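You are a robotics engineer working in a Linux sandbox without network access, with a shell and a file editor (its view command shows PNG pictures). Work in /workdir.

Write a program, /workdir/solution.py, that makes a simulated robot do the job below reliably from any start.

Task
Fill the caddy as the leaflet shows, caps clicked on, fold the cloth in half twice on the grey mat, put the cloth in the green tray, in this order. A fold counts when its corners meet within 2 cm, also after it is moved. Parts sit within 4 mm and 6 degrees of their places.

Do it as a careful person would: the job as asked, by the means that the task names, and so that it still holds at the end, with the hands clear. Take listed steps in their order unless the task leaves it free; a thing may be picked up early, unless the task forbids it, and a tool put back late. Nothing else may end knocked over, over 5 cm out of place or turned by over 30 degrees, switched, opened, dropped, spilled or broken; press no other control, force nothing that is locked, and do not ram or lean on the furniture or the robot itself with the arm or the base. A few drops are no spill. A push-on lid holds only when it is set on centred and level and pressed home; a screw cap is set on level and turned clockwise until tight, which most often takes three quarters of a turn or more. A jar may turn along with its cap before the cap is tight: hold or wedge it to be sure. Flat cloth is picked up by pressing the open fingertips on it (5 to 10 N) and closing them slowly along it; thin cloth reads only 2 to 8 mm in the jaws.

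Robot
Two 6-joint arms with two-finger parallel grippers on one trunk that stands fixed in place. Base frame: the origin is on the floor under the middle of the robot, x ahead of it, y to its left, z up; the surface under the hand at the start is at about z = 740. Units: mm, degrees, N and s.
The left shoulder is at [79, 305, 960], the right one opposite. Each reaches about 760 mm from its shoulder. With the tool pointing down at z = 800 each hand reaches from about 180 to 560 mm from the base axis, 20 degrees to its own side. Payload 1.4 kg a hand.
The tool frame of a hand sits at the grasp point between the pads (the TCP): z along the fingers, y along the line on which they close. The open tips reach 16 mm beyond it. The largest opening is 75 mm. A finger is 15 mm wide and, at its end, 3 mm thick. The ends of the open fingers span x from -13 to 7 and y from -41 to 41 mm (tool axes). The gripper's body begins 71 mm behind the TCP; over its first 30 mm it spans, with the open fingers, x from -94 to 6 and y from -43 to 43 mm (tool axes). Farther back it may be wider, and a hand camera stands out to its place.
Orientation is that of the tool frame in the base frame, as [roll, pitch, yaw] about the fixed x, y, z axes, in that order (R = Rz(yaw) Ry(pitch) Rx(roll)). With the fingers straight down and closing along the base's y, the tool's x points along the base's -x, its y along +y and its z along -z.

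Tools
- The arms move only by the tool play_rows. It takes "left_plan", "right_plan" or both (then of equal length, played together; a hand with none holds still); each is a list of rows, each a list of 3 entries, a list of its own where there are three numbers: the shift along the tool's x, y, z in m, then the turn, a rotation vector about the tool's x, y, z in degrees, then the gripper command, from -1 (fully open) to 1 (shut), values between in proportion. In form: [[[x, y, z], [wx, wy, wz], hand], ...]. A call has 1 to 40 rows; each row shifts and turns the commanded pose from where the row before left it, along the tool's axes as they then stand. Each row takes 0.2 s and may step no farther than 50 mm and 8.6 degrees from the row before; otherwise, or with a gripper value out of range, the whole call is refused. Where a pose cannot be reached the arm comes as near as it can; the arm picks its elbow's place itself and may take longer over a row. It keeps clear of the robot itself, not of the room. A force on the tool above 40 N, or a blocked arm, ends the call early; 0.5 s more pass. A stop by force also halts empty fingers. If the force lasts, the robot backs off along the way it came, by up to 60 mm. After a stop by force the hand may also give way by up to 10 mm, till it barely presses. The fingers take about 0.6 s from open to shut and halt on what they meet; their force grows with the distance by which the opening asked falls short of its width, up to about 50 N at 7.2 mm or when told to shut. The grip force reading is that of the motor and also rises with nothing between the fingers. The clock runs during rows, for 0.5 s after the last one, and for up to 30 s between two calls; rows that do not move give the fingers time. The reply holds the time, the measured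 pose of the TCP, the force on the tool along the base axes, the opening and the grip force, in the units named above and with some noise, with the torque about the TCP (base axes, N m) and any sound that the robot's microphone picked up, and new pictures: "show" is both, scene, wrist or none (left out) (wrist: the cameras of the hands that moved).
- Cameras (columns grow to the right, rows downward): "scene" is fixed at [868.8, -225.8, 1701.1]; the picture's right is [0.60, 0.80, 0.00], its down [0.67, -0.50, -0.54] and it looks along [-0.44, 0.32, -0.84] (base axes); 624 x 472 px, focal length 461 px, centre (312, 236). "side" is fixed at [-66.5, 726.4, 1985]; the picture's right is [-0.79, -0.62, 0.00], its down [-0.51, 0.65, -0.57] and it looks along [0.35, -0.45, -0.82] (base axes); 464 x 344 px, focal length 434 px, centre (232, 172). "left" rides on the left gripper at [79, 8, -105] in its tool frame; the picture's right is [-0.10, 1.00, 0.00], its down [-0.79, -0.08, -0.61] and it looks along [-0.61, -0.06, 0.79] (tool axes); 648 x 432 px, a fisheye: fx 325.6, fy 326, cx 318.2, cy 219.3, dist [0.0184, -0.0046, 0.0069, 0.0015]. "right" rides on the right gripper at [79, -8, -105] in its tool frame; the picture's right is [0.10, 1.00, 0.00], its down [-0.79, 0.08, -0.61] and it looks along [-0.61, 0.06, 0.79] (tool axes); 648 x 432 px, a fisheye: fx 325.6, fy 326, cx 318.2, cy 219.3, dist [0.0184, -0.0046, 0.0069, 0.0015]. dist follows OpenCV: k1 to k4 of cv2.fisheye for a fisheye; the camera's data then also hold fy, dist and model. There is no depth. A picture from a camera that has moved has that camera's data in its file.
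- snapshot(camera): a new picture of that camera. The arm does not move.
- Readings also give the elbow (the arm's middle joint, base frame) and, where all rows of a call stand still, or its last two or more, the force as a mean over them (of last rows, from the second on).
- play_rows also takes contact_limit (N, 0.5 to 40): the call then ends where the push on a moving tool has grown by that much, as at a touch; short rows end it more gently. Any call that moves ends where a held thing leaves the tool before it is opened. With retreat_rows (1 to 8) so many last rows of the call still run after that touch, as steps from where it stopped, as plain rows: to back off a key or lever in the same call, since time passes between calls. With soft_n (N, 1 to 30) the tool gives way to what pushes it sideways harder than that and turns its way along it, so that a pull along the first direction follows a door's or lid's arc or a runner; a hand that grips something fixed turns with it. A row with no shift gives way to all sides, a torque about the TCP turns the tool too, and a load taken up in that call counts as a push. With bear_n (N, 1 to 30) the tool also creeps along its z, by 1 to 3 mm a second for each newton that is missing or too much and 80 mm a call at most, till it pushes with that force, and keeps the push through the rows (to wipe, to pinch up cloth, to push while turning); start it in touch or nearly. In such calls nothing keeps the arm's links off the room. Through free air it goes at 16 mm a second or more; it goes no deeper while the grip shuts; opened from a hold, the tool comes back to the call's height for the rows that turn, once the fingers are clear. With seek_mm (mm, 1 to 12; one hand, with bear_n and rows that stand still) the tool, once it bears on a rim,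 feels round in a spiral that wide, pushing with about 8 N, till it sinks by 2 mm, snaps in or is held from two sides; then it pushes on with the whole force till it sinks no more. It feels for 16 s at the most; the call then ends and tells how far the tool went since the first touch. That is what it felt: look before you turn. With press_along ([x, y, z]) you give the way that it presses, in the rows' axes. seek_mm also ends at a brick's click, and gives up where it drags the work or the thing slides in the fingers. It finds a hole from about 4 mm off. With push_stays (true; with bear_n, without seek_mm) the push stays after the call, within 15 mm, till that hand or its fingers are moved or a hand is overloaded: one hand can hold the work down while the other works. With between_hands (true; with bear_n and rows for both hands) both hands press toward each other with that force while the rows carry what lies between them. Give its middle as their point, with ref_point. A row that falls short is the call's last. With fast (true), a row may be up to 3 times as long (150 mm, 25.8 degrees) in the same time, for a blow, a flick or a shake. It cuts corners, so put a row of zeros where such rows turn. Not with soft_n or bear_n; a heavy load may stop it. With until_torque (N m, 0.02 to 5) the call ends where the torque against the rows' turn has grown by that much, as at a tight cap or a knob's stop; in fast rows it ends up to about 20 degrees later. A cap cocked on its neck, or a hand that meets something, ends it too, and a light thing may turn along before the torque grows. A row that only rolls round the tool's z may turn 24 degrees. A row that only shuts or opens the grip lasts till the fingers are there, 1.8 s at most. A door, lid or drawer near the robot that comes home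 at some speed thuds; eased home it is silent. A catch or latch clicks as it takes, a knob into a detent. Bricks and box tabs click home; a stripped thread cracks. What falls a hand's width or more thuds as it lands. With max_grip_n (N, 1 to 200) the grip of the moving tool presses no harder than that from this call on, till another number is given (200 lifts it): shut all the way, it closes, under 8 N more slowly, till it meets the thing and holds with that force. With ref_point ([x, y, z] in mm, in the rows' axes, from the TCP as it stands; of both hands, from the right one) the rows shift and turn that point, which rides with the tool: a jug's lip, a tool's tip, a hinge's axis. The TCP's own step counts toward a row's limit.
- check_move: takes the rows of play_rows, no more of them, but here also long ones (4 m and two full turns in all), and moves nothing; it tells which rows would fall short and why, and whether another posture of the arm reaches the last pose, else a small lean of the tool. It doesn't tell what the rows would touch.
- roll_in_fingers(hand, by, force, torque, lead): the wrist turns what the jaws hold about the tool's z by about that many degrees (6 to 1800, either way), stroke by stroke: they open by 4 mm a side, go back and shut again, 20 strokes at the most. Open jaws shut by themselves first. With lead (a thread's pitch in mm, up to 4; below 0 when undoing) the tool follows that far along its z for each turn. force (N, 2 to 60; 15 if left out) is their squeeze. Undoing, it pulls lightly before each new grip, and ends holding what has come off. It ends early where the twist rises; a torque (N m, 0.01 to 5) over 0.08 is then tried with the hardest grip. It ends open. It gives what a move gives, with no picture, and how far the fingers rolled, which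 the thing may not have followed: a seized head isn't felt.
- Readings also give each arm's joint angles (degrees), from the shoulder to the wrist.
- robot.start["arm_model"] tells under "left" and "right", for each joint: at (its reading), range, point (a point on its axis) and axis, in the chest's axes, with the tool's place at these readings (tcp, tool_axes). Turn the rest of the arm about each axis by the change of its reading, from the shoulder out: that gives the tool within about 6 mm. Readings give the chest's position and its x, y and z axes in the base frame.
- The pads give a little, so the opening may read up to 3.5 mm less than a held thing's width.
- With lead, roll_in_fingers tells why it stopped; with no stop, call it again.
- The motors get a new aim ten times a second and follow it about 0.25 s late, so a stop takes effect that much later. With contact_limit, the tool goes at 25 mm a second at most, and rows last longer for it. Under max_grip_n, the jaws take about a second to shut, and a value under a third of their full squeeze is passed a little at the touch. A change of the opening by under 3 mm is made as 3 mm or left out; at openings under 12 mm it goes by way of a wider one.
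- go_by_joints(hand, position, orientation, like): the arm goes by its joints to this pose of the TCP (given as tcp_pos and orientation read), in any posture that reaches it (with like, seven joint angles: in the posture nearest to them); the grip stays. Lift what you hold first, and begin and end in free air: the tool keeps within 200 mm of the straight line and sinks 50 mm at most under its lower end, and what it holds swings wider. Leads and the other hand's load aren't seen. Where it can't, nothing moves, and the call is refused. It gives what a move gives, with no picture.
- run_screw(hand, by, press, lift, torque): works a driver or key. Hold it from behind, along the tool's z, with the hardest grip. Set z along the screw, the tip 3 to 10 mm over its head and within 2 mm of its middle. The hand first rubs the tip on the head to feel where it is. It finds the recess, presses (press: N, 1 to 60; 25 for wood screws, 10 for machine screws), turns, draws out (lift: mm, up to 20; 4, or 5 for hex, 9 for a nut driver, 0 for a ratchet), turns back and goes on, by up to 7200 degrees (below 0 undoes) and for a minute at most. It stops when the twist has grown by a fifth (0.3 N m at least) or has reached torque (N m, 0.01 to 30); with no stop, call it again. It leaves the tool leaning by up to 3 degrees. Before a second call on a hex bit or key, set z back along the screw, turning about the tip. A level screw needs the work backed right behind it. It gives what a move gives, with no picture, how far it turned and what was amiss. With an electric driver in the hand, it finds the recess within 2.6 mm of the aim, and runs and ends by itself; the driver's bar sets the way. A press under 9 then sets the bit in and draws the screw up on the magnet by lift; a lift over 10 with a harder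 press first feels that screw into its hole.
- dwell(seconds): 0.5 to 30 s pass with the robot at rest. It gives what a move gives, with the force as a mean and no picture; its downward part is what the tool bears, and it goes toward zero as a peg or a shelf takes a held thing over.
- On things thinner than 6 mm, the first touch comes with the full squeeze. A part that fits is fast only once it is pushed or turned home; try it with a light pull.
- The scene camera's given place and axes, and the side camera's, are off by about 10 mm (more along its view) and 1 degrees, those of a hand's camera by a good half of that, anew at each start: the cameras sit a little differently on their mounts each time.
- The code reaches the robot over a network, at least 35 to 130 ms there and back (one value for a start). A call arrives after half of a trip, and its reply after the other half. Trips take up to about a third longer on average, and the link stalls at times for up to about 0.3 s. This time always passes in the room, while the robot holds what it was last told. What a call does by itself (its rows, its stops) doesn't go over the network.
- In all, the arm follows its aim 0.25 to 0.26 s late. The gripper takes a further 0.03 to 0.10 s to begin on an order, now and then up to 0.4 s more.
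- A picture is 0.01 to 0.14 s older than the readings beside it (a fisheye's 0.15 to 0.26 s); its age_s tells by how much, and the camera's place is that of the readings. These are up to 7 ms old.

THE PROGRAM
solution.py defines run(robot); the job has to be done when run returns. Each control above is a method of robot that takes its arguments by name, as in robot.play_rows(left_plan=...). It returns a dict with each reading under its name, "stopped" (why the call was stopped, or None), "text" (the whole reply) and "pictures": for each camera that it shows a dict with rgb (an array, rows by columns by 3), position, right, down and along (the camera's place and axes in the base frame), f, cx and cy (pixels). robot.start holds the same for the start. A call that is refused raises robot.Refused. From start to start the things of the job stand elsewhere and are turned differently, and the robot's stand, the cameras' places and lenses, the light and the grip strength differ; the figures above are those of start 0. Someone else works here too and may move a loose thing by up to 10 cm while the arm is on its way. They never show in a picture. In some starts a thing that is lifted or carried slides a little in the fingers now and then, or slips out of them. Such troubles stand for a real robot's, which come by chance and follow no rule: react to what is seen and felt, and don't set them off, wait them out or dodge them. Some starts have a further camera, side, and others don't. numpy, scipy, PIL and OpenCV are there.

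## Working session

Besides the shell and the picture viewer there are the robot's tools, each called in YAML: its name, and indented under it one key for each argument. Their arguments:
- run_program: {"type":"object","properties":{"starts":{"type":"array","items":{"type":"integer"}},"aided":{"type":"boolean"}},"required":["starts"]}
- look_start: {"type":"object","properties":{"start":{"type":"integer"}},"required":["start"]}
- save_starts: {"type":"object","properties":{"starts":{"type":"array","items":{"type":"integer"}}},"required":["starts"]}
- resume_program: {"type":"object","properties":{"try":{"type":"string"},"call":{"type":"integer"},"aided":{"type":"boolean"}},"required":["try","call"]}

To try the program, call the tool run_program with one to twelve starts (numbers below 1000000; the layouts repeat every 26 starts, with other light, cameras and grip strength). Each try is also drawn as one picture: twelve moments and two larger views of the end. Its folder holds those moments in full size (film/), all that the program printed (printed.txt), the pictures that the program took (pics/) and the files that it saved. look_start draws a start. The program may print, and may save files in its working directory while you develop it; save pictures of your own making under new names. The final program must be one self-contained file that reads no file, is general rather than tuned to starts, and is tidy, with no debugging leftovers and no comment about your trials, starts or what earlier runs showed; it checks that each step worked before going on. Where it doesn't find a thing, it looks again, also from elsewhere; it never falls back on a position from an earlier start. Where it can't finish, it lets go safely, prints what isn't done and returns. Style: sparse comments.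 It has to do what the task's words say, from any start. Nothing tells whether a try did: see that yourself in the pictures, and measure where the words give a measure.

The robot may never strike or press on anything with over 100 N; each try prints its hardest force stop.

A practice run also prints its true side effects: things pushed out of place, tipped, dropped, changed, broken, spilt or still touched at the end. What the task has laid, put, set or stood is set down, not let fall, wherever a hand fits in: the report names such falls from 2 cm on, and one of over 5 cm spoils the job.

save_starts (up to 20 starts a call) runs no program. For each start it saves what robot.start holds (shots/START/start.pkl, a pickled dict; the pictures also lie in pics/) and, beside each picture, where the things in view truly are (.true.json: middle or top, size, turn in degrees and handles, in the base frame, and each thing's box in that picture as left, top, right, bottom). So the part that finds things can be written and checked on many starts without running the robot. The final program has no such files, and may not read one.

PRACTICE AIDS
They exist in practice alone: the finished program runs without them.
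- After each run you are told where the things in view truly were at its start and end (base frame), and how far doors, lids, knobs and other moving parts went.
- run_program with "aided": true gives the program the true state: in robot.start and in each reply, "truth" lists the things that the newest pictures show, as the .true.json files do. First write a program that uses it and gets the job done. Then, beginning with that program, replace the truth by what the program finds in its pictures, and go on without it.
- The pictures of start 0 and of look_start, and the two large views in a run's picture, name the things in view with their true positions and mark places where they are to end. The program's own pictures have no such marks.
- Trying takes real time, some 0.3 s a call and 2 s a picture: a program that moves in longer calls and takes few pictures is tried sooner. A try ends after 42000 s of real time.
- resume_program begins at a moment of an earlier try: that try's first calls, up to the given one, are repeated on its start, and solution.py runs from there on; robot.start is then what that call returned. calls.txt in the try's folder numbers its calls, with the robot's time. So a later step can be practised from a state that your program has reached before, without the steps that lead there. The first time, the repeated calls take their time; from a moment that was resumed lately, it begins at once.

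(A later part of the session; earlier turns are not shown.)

run_program:
  starts: [0,3,2,4]
  aided: true

```text
start 0: the program ran to its end; ended at 271 s after 132 calls; force stops 0; side effects: none; picture: runs/082_start0/film.png
truly, at the start (base frame, mm): marker caddy middle [598.0, 318.0, 764.0], turned 62.0 degrees; black marker middle [373.0, 447.0, 755.0], turned -90.0 degrees; blue marker middle [373.0, 535.0, 755.0], turned -90.0 degrees; red marker middle [373.0, 405.0, 755.0], turned -90.0 degrees; green marker middle [373.0, 491.0, 755.0], turned -90.0 degrees; board eraser middle [590.0, 507.0, 755.0], turned 161.0 degrees; board spray bottle middle [312.0, 299.0, 798.0], turned 27.0 degrees; black marker cap middle [473.0, 379.0, 750.0], turned 96.0 degrees; blue marker cap middle [448.0, 322.0, 750.0], turned 25.0 degrees; red marker cap middle [458.0, 271.0, 750.0], turned -10.0 degrees; green marker cap middle [359.0, 366.0, 750.0], turned -173.0 degrees; cloth middle [445.0, 37.0, 744.0], its own corners [[273.0, 169.0, 741.0], [312.0, -134.0, 743.0], [617.0, -90.0, 743.0], [580.0, 196.0, 743.0]], 99% lying open; grey mat top [484.0, 45.0, 742.0], turned -90.0 degrees; tray top [589.0, -276.0, 744.0], turned -92.0 degrees
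truly, at the end (base frame, mm): marker caddy middle [598.0, 318.0, 764.0], turned 62.0 degrees; black marker middle [373.0, 447.0, 755.0], turned -90.0 degrees; blue marker middle [373.0, 535.0, 755.0], turned -90.0 degrees; red marker middle [373.0, 405.0, 755.0], turned -90.0 degrees; green marker middle [373.0, 491.0, 755.0], turned -90.0 degrees; board eraser middle [590.0, 507.0, 755.0], turned 161.0 degrees; board spray bottle middle [312.0, 299.0, 798.0], turned 27.0 degrees; black marker cap middle [473.0, 379.0, 750.0], turned 96.0 degrees; blue marker cap middle [448.0, 322.0, 750.0], turned 25.0 degrees; red marker cap middle [458.0, 271.0, 750.0], turned -10.0 degrees; green marker cap middle [359.0, 366.0, 750.0], turned -173.0 degrees; cloth middle [631.0, -286.0, 764.0], its own corners [[568.0, -190.0, 760.0], [688.0, -238.0, 761.0], [687.0, -230.0, 768.0], [535.0, -206.0, 746.0]], 24% lying open; grey mat top [484.0, 45.0, 742.0], turned -90.0 degrees; tray top [589.0, -276.0, 744.0], turned -92.0 degrees
calls 132 real 761

start 3: the program ran to its end; ended at 251 s after 124 calls; force stops 0; side effects: none; picture: runs/082_start3/film.png
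truly, at the start (base frame, mm): marker caddy middle [557.0, 248.0, 763.0], turned -171.0 degrees; black marker middle [373.0, 397.0, 755.0], turned -90.0 degrees; blue marker middle [373.0, 485.0, 755.0], turned -90.0 degrees; red marker middle [373.0, 355.0, 755.0], turned -90.0 degrees; green marker middle [373.0, 441.0, 755.0], turned -90.0 degrees; board eraser middle [669.0, 444.0, 755.0], turned 115.0 degrees; board spray bottle middle [512.0, 400.0, 798.0], turned -144.0 degrees; black marker cap middle [531.0, 483.0, 750.0], turned 92.0 degrees; blue marker cap middle [363.0, 272.0, 750.0], turned -70.0 degrees; red marker cap middle [464.0, 522.0, 750.0], turned -166.0 degrees; green marker cap middle [273.0, 469.0, 750.0], turned 80.0 degrees; cloth middle [473.0, -29.0, 744.0], its own corners [[293.0, 92.0, 743.0], [351.0, -208.0, 743.0], [652.0, -145.0, 743.0], [598.0, 139.0, 743.0]], 99% lying open; grey mat top [484.0, -5.0, 742.0], turned -90.0 degrees; tray top [680.0, -327.0, 744.0], turned -90.0 degrees
truly, at the end (base frame, mm): marker caddy middle [557.0, 248.0, 763.0], turned -171.0 degrees; black marker middle [373.0, 397.0, 755.0], turned -90.0 degrees; blue marker middle [373.0, 485.0, 755.0], turned -90.0 degrees; red marker middle [373.0, 355.0, 755.0], turned -90.0 degrees; green marker middle [373.0, 441.0, 755.0], turned -90.0 degrees; board eraser middle [669.0, 444.0, 755.0], turned 115.0 degrees; board spray bottle middle [512.0, 400.0, 798.0], turned -144.0 degrees; black marker cap middle [531.0, 483.0, 750.0], turned 92.0 degrees; blue marker cap middle [363.0, 272.0, 750.0], turned -70.0 degrees; red marker cap middle [464.0, 522.0, 750.0], turned -166.0 degrees; green marker cap middle [273.0, 469.0, 750.0], turned 80.0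 degrees; cloth middle [704.0, -327.0, 766.0], its own corners [[609.0, -283.0, 746.0], [630.0, -284.0, 763.0], [717.0, -454.0, 769.0], [606.0, -264.0, 745.0]], 23% lying open; grey mat top [484.0, -5.0, 742.0], turned -90.0 degrees; tray top [680.0, -327.0, 744.0], turned -90.0 degrees
calls 124 real 714

start 2: the program ran to its end; ended at 134 s after 57 calls; force stops 0; side effects: wb cloth is still touched; picture: runs/082_start2/film.png
truly, at the start (base frame, mm): marker caddy middle [621.0, 293.0, 763.0], turned 115.0 degrees; black marker middle [373.0, 397.0, 755.0], turned -90.0 degrees; blue marker middle [373.0, 485.0, 755.0], turned -90.0 degrees; red marker middle [373.0, 355.0, 755.0], turned -90.0 degrees; green marker middle [373.0, 441.0, 755.0], turned -90.0 degrees; board eraser middle [516.0, 470.0, 755.0], turned 110.0 degrees; board spray bottle middle [448.0, 219.0, 798.0], turned 57.0 degrees; black marker cap middle [411.0, 278.0, 750.0], turned 159.0 degrees; blue marker cap middle [315.0, 304.0, 750.0], turned 10.0 degrees; red marker cap middle [389.0, 217.0, 750.0], turned 65.0 degrees; green marker cap middle [287.0, 60.0, 751.0], turned -91.0 degrees; cloth middle [471.0, -35.0, 744.0], its own corners [[303.0, 101.0, 743.0], [333.0, -202.0, 743.0], [639.0, -167.0, 743.0], [611.0, 120.0, 743.0]], 99% lying open; grey mat top [484.0, -5.0, 742.0], turned -90.0 degrees; tray top [602.0, -321.0, 744.0], turned -103.0 degrees
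truly, at the end (base frame, mm): marker caddy middle [621.0, 293.0, 763.0], turned 115.0 degrees; black marker middle [373.0, 397.0, 755.0], turned -90.0 degrees; blue marker middle [373.0, 485.0, 755.0], turned -90.0 degrees; red marker middle [373.0, 355.0, 755.0], turned -90.0 degrees; green marker middle [373.0, 441.0, 755.0], turned -90.0 degrees; board eraser middle [516.0, 470.0, 755.0], turned 110.0 degrees; board spray bottle middle [448.0, 219.0, 798.0], turned 57.0 degrees; black marker cap middle [411.0, 278.0, 750.0], turned 159.0 degrees; blue marker cap middle [315.0, 304.0, 750.0], turned 10.0 degrees; red marker cap middle [389.0, 217.0, 750.0], turned 65.0 degrees; green marker cap middle [286.0, 61.0, 751.0], turned -102.0 degrees; cloth middle [401.0, 21.0, 745.0], its own corners [[466.0, 170.0, 755.0], [480.0, -121.0, 743.0], [461.0, -136.0, 743.0], [469.0, 172.0, 743.0]], 51% lying open; grey mat top [484.0, -5.0, 742.0], turned -90.0 degrees; tray top [602.0, -321.0, 744.0], turned -103.0 degrees; green tray middle [602.0, -321.0, 755.0], turned -103.0 degrees; blue charging module middle [559.0, -490.0, 762.0], turned -87.0 degrees
ut) / 2])[0]
           ~~~~~~~~~~~~^^^^^^^^^^^^^^^^^^^^^^^^^^^^^^^^^^^^^^^^^^^^^^^^^^^^^^^^^^^^^^^^^^^^^^^^^^^^^^^^^^^^^^^^^^^^^^^^^^^^^^^^^^^^^^^^^^^^^^^^^^^^^^^^^^
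  File "solution.py", line 1893, in posture
    raise Stuck('the cloth is out of reach')
<run_path>.Stuck: the cloth is out of reach

calls 57 real 334

start 4: the program ran to its end; ended at 265 s after 116 calls; force stops 0; side effects: none; picture: runs/082_start4/film.png
truly, at the start (base frame, mm): marker caddy middle [601.0, 348.0, 763.0], turned 131.0 degrees; black marker middle [373.0, 447.0, 755.0], turned -90.0 degrees; blue marker middle [373.0, 535.0, 755.0], turned -90.0 degrees; red marker middle [373.0, 405.0, 755.0], turned -90.0 degrees; green marker middle [373.0, 491.0, 755.0], turned -90.0 degrees; board eraser middle [580.0, 525.0, 755.0], turned 60.0 degrees; board spray bottle middle [388.0, 284.0, 798.0], turned -156.0 degrees; black marker cap middle [320.0, 331.0, 750.0], turned -85.0 degrees; blue marker cap middle [431.0, 357.0, 750.0], turned -128.0 degrees; red marker cap middle [476.0, 251.0, 751.0], turned 85.0 degrees; green marker cap middle [487.0, 554.0, 750.0], turned 136.0 degrees; cloth middle [511.0, 55.0, 744.0], its own corners [[341.0, 189.0, 743.0], [376.0, -115.0, 743.0], [681.0, -74.0, 743.0], [648.0, 213.0, 743.0]], 99% lying open; grey mat top [484.0, 45.0, 742.0], turned -90.0 degrees; tray top [662.0, -274.0, 744.0], turned -88.0 degrees
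truly, at the end (base frame, mm): marker caddy middle [601.0, 348.0, 763.0], turned 131.0 degrees; black marker middle [373.0, 447.0, 755.0], turned -90.0 degrees; blue marker middle [373.0, 535.0, 755.0], turned -90.0 degrees; red marker middle [373.0, 405.0, 755.0], turned -90.0 degrees; green marker middle [373.0, 491.0, 755.0], turned -90.0 degrees; board eraser middle [580.0, 525.0, 755.0], turned 60.0 degrees; board spray bottle middle [388.0, 284.0, 798.0], turned -156.0 degrees; black marker cap middle [320.0, 331.0, 750.0], turned -85.0 degrees; blue marker cap middle [431.0, 357.0, 750.0], turned -128.0 degrees; red marker cap middle [476.0, 251.0, 751.0], turned 85.0 degrees; green marker cap middle [487.0, 554.0, 750.0], turned 136.0 degrees; cloth middle [699.0, -301.0, 762.0], its own corners [[613.0, -225.0, 764.0], [721.0, -370.0, 758.0], [706.0, -370.0, 745.0], [614.0, -219.0, 757.0]], 22% lying open; grey mat top [484.0, 45.0, 742.0], turned -90.0 degrees; tray top [662.0, -274.0, 744.0], turned -88.0 degrees
calls 116 real 731
```

```bash
cd /workdir && ./cs.sh 082 && ./cv.sh 4 '082_start*/s_*'
```

```text
== runs/082_start0
VARIANT {'skew': 0, 'inset': 12, 'pitch1': 8}
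end 0.7,-1.4 pinch left tilt 9 z -1.8 1.0 -> 1.1 inner slid -9.4 opening 0.0
scooped 21 -288, -26, -1| -306, -43, 0| 304 288 top 16 0.0 75.0 
end -3.9,-1.1 pinch right tilt 9 z 0.7 1.6 -> 1.3 inner slid -11.8 opening 0.0
scooped 33 -298, -27, -1| -294, -43, -1| 305 288 top 16 0.0 0.0 
end -0.3,-2.8 pinch left tilt 10 z -1.6 1.0 -> 0.4 inner slid -9.0 opening 4.4
scooped 44 -278, -35, 18| -303, -40, 0| 293 289 top 19 1.9 0.0 
end -2.6,-1.7 pinch right tilt 10 z 0.6 1.5 -> 1.3 inner slid 1.5 opening 1.9
scooped 53 -278, -35, 18| -261, -21, 6| 291 302 top 19 1.9 1.9 
 span 284: 269 +37 -> 279
stretched 54 -271, -31, 51| -257, -25, 36| 298 302 top 52 1.9 1.9  far 1.0,0.0 far 2.0,-2.0 far 1.3,-0.1 far -0.2,-1.1
laid 66 -29, -11, 25| -29, 6, 14| 291 308 top 26 1.9 1.9 
opened 68 5, -22, 35| 5, 1, 13| 286 308 top 36 35.7 35.9 
opened 69 5, -22, 35| 5, 1, 13| 286 308 top 36 35.7 35.9 
combed 71 18, -15, 0| 10, 0, 5| 293 308 top 20 35.7 35.9 
combed 72 18, -15, 0| 10, 0, 5| 293 308 top 20 35.7 35.9 
FOLD_ONCE 75 18, -15, 0| 10, 0, 5| 293 308 top 20 35.7 35.9 
end UNSEEN pinch left tilt 4 z -1.0 2.4 -> 0.9 inner slid -4.2 opening 3.1
scooped 91 11, -12, -3| 11, -2, 2| 276 286 top 21 2.9 0.0 
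freed 94 11, -13, -3| 11, -2, 3| 275 286 top 21 2.9 0.0 
laid 98 12, 12, -3| 42, -28,-16| 31, -27,-17| SPREAD 53 top 48 3.1 0.0 
opened 100 37, 8, 7| 30, -15, -7| 18, -13, -8| SPREAD 38 top 46 35.7 0.0 
combed 102 25, 19, 8| 2, 7, -3| -11, 9, -4| SPREAD 39 top 38 35.9 0.0 
FOLD_AGAIN 104 25, 19, 8| 2, 7, -3| -11, 9, -4| SPREAD 39 top 38 35.9 0.0 
 drape -1 out 133 tilts [54. 45. 36. 23. 13. 7.]
end 3.2,-0.7 pinch right tilt 12 z -1.5 6.8 -> 1.9 inner slid -26.8 opening 2.9
scooped 117 23, 20, -2| 14, 3,-18| 1, 3,-23| SPREAD 35 top 30 75.0 2.7 
lifted 119 23, 21, -2| 42, -27,-60| 29, -24,-65| SPREAD 78 top 66 75.0 2.7 
hanging 121 32, 29, -1| -6, 0, -5| 254 265 top 239 75.0 1.9 
laid 126 26, 29, -9| 125, -6,-23| 125, 2,-16| SPREAD 127 top 75 75.0 1.9 
opened 128 34, 16, 15| 153, -32, 15| 152, -24, 22| SPREAD 157 top 74 75.0 36.1 
combed 130 33, 16, 14| 153, -32, 15| 152, -24, 22| SPREAD 157 top 74 75.0 36.1 
STOW 132 33, 16, 14| 153, -32, 15| 152, -24, 22| SPREAD 157 top 74 75.0 36.1 
== runs/082_start2
VARIANT {}
end -1.8,-0.7 pinch left tilt 21 z -0.2 0.9 -> 1.1 inner slid 3.1 opening 1.6
scooped 19 -281, -42, 3| -306, -35, 0| 283 292 top 18 1.6 74.9 
end -2.0,0.2 pinch right tilt 7 z -1.6 1.0 -> 0.8 inner slid -5.6 opening 2.2
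scooped 28 -279, -42, 3| -291, -17, 12| 270 295 top 15 1.6 2.2 
 span 268: 266 +24 -> 276
stretched 29 -278, -38, 36| -286, -20, 44| 278 296 top 46 1.6 2.2  far UNSEEN far UNSEEN far 2.0,1.0 far 2.0,0.0
laid 42 -18, -16, 10| -20, 18, 20| 274 308 top 21 1.6 2.2 
opened 44 -3, -1, 11| -10, 12, 5| 295 308 top 20 35.8 36.5 
opened 45 -3, -1, 11| -10, 12, 5| 295 308 top 20 35.8 36.5 
combed 47 -3, -2, 12| 19, 15, 0| 292 308 top 19 35.8 36.5 
combed 48 -3, -2, 12| 19, 15, 0| 292 308 top 19 35.8 36.5 
FOLD_ONCE 51 -3, -2, 12| 19, 15, 0| 292 308 top 19 35.8 36.5 
<run_path>.Stuck: the cloth is out of reach
== runs/082_start3
VARIANT {'skew': 0, 'inset': 12, 'pitch1': 8}
end 0.7,-1.6 pinch left tilt 12 z -2.5 0.7 -> 5.6 inner slid -14.3 opening 1.7
scooped 21 -276, -58, 8| -301, -65, 0| 302 299 top 19 1.7 75.0 
end -1.1,1.4 pinch right tilt 9 z -0.0 0.6 -> 0.4 inner slid -5.3 opening 0.0
scooped 31 -276, -58, 8| -294, -59, -1| 297 299 top 19 1.7 0.0 
end 1.5,0.9 pinch right tilt 9 z 0.0 0.6 -> 0.6 inner slid 2.7 opening 1.7
scooped 43 -276, -56, 8| -261, -26, 26| 285 310 top 27 1.7 1.7 
 span 284: 272 +34 -> 285
stretched 44 -271, -52, 42| -259, -34, 55| 295 310 top 56 1.7 1.7  far 2.0,0.0 far 3.0,-2.0 far 4.2,-1.3 far 0.6,-0.6
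laid 57 -24, -1, 12| -28, 21, 32| 288 309 top 41 1.7 1.7 
opened 59 -7, -8, 11| -3, 10, 22| 291 309 top 39 35.8 36.1 
opened 60 -7, -8, 11| -3, 10, 22| 291 309 top 39 35.8 36.1 
combed 62 -6, -7, 9| 2, 6, 11| 295 309 top 39 35.8 36.1 
combed 63 -6, -7, 9| 2, 6, 11| 295 309 top 39 35.8 36.1 
FOLD_ONCE 66 -6, -7, 9| 2, 6, 11| 295 309 top 39 35.8 36.1 
end 3.4,-0.6 pinch left tilt 5 z -1.2 2.3 -> 1.3 inner slid -0.0 opening 3.1
scooped 83 2, 0, 24| 2, 5, 3| 279 283 top 38 3.1 0.0 
freed 86 2, 0, 24| 3, 6, 1| 278 283 top 38 3.1 0.0 
laid 90 0, 1, 25| 35, -24, -5| 31, -31, -7| SPREAD 55 top 60 3.1 0.0 
opened 92 14, -25, 1| 28, -22,-19| 23, -29,-20| SPREAD 42 top 58 36.4 0.0 
combed 94 -1, -16,-13| 9, -8,-15| 4, -15,-16| SPREAD 22 top 58 36.4 0.0 
FOLD_AGAIN 96 -1, -16,-13| 9, -8,-15| 4, -15,-16| SPREAD 22 top 58 36.4 0.0 
 drape -1 out 135 tilts [68. 59. 50. 36. 28. 19.]
end 3.8,-1.5 pinch right tilt 7 z -1.0 5.6 -> 2.5 inner slid -1.8 opening 4.2
scooped 108 -6, -6, -7| 2, 3,-27| 18, -23,-30| SPREAD 42 top 58 36.4 4.2 
lifted 110 -6, -6, -7| 5, 2,-26| 30, -33,-67| SPREAD 80 top 68 36.4 3.9 
hanging 113 5, -7, -4| 24, 6, -6| 76, -56,-194| SPREAD 216 top 238 36.4 3.9 
laid 118 -3, -6,-10| 12, 6,-23| 87,-165,-14| SPREAD 187 top 73 36.4 3.9 
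opened 120 4, -15, -8| 29, -18, 7| 112,-186, 11| SPREAD 217 top 72 36.4 36.1 
combed 122 3, -19, 1| 24, -20, 18| 111,-190, 24| SPREAD 221 top 73 36.4 36.1 
STOW 124 3, -19, 1| 24, -20, 18| 111,-190, 24| SPREAD 221 top 73 36.4 36.1 
== runs/082_start4
VARIANT {}
end 0.1,-1.3 pinch left tilt 3 z -1.1 -0.3 -> -0.3 inner slid 2.4 opening 1.5
scooped 24 -280, -53, 4| -304, -49, 0| 284 291 top 16 1.5 75.0 
end -1.3,0.0 pinch right tilt 3 z -0.2 0.8 -> 0.4 inner slid 0.8 opening 1.9
scooped 35 -280, -53, 4| -288, -27, 0| 263 291 top 16 1.5 1.9 
 span 268: 260 +30 -> 274
stretched 36 -277, -47, 35| -283, -30, 32| 274 291 top 43 1.5 1.9  far UNSEEN far UNSEEN far 1.5,1.5 far 2.1,0.7
laid 47 -19, -15, 11| -18, 21, 6| 270 306 top 18 1.5 1.9 
opened 49 -5, -6, 13| -8, 13, 13| 287 306 top 14 36.3 35.5 
opened 50 -5, -6, 13| -8, 13, 13| 287 306 top 14 36.3 35.5 
combed 52 -3, -5, 9| -4, 9, 13| 292 306 top 14 36.3 35.5 
combed 53 -3, -5, 9| -4, 9, 13| 292 306 top 14 36.3 35.5 
FOLD_ONCE 56 -3, -5, 9| -4, 9, 13| 292 306 top 14 36.3 35.5 
end 2.6,-0.5 pinch left tilt 5 z -2.2 1.5 -> 0.1 inner slid -2.9 opening 2.3
scooped 73 3, -4, 12| -3, 7, 11| 271 282 top 27 2.3 0.0 
freed 76 3, -4, 12| -4, 10, 13| 267 282 top 27 2.3 0.0 
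laid 80 5, 4, 13| 27, -20, -4| 31, -31,-17| SPREAD 53 top 31 2.3 0.0 
opened 82 13, -17, 14| 20, -18, 3| 20, -24, -5| SPREAD 32 top 26 35.7 0.0 
combed 84 18, -21, -3| 18, -18, -4| 15, -22, -6| SPREAD 27 top 25 35.7 0.0 
FOLD_AGAIN 86 18, -21, -3| 18, -18, -4| 15, -22, -6| SPREAD 27 top 25 35.7 0.0 
 drape -1 out 138 tilts [65. 61. 50. 39. 28. 19.]
end 4.1,-0.4 pinch right tilt 12 z -2.6 5.6 -> 2.0 inner slid -30.4 opening 3.2
scooped 102 -3, -3, -3| 0, 0,-14| 5, -9,-16| SPREAD 19 top 25 74.9 2.9 
lifted 104 -3, -4, -3| 28, -33,-42| 32, -41,-55| SPREAD 76 top 56 74.9 2.7 
hanging 106 2, -3, -2| 16, 0, 12| 234 251 top 243 74.9 2.7 
laid 110 -2, -3, -5| 15, 0, 13| 165 160 top 69 74.9 2.7 
opened 112 -1, -6, 7| 15, 0, 13| 181 177 top 69 74.9 35.9 
combed 114 -1, -6, 7| 15, 0, 13| 181 177 top 69 74.9 35.9 
STOW 116 -1, -6, 7| 15, 0, 13| 181 177 top 69 74.9 35.9 
```

View /workdir/tmp/a.png

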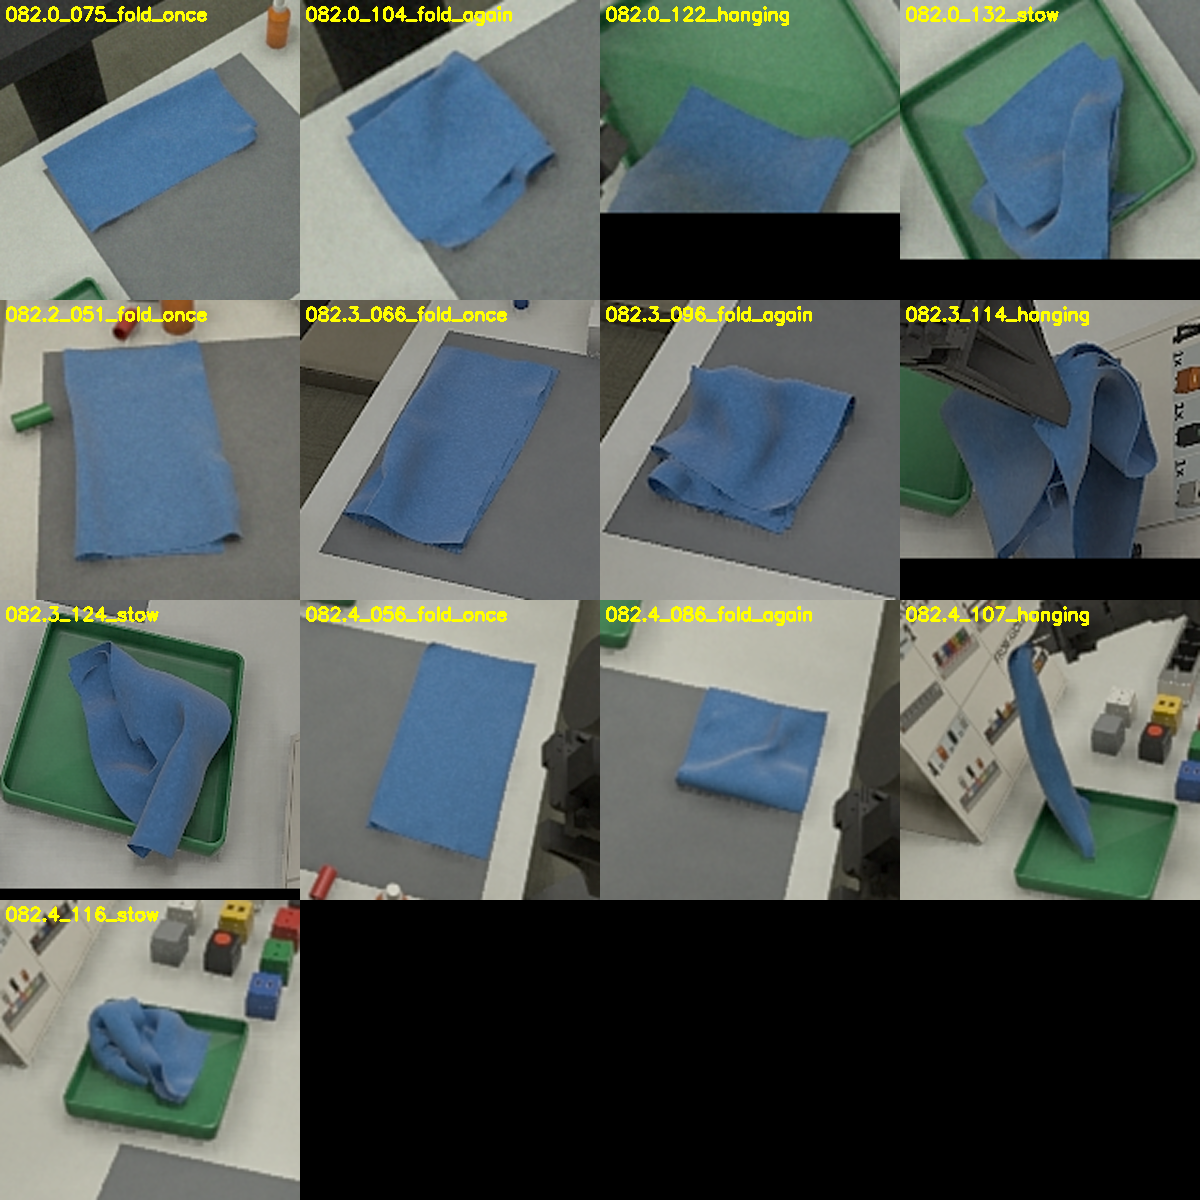

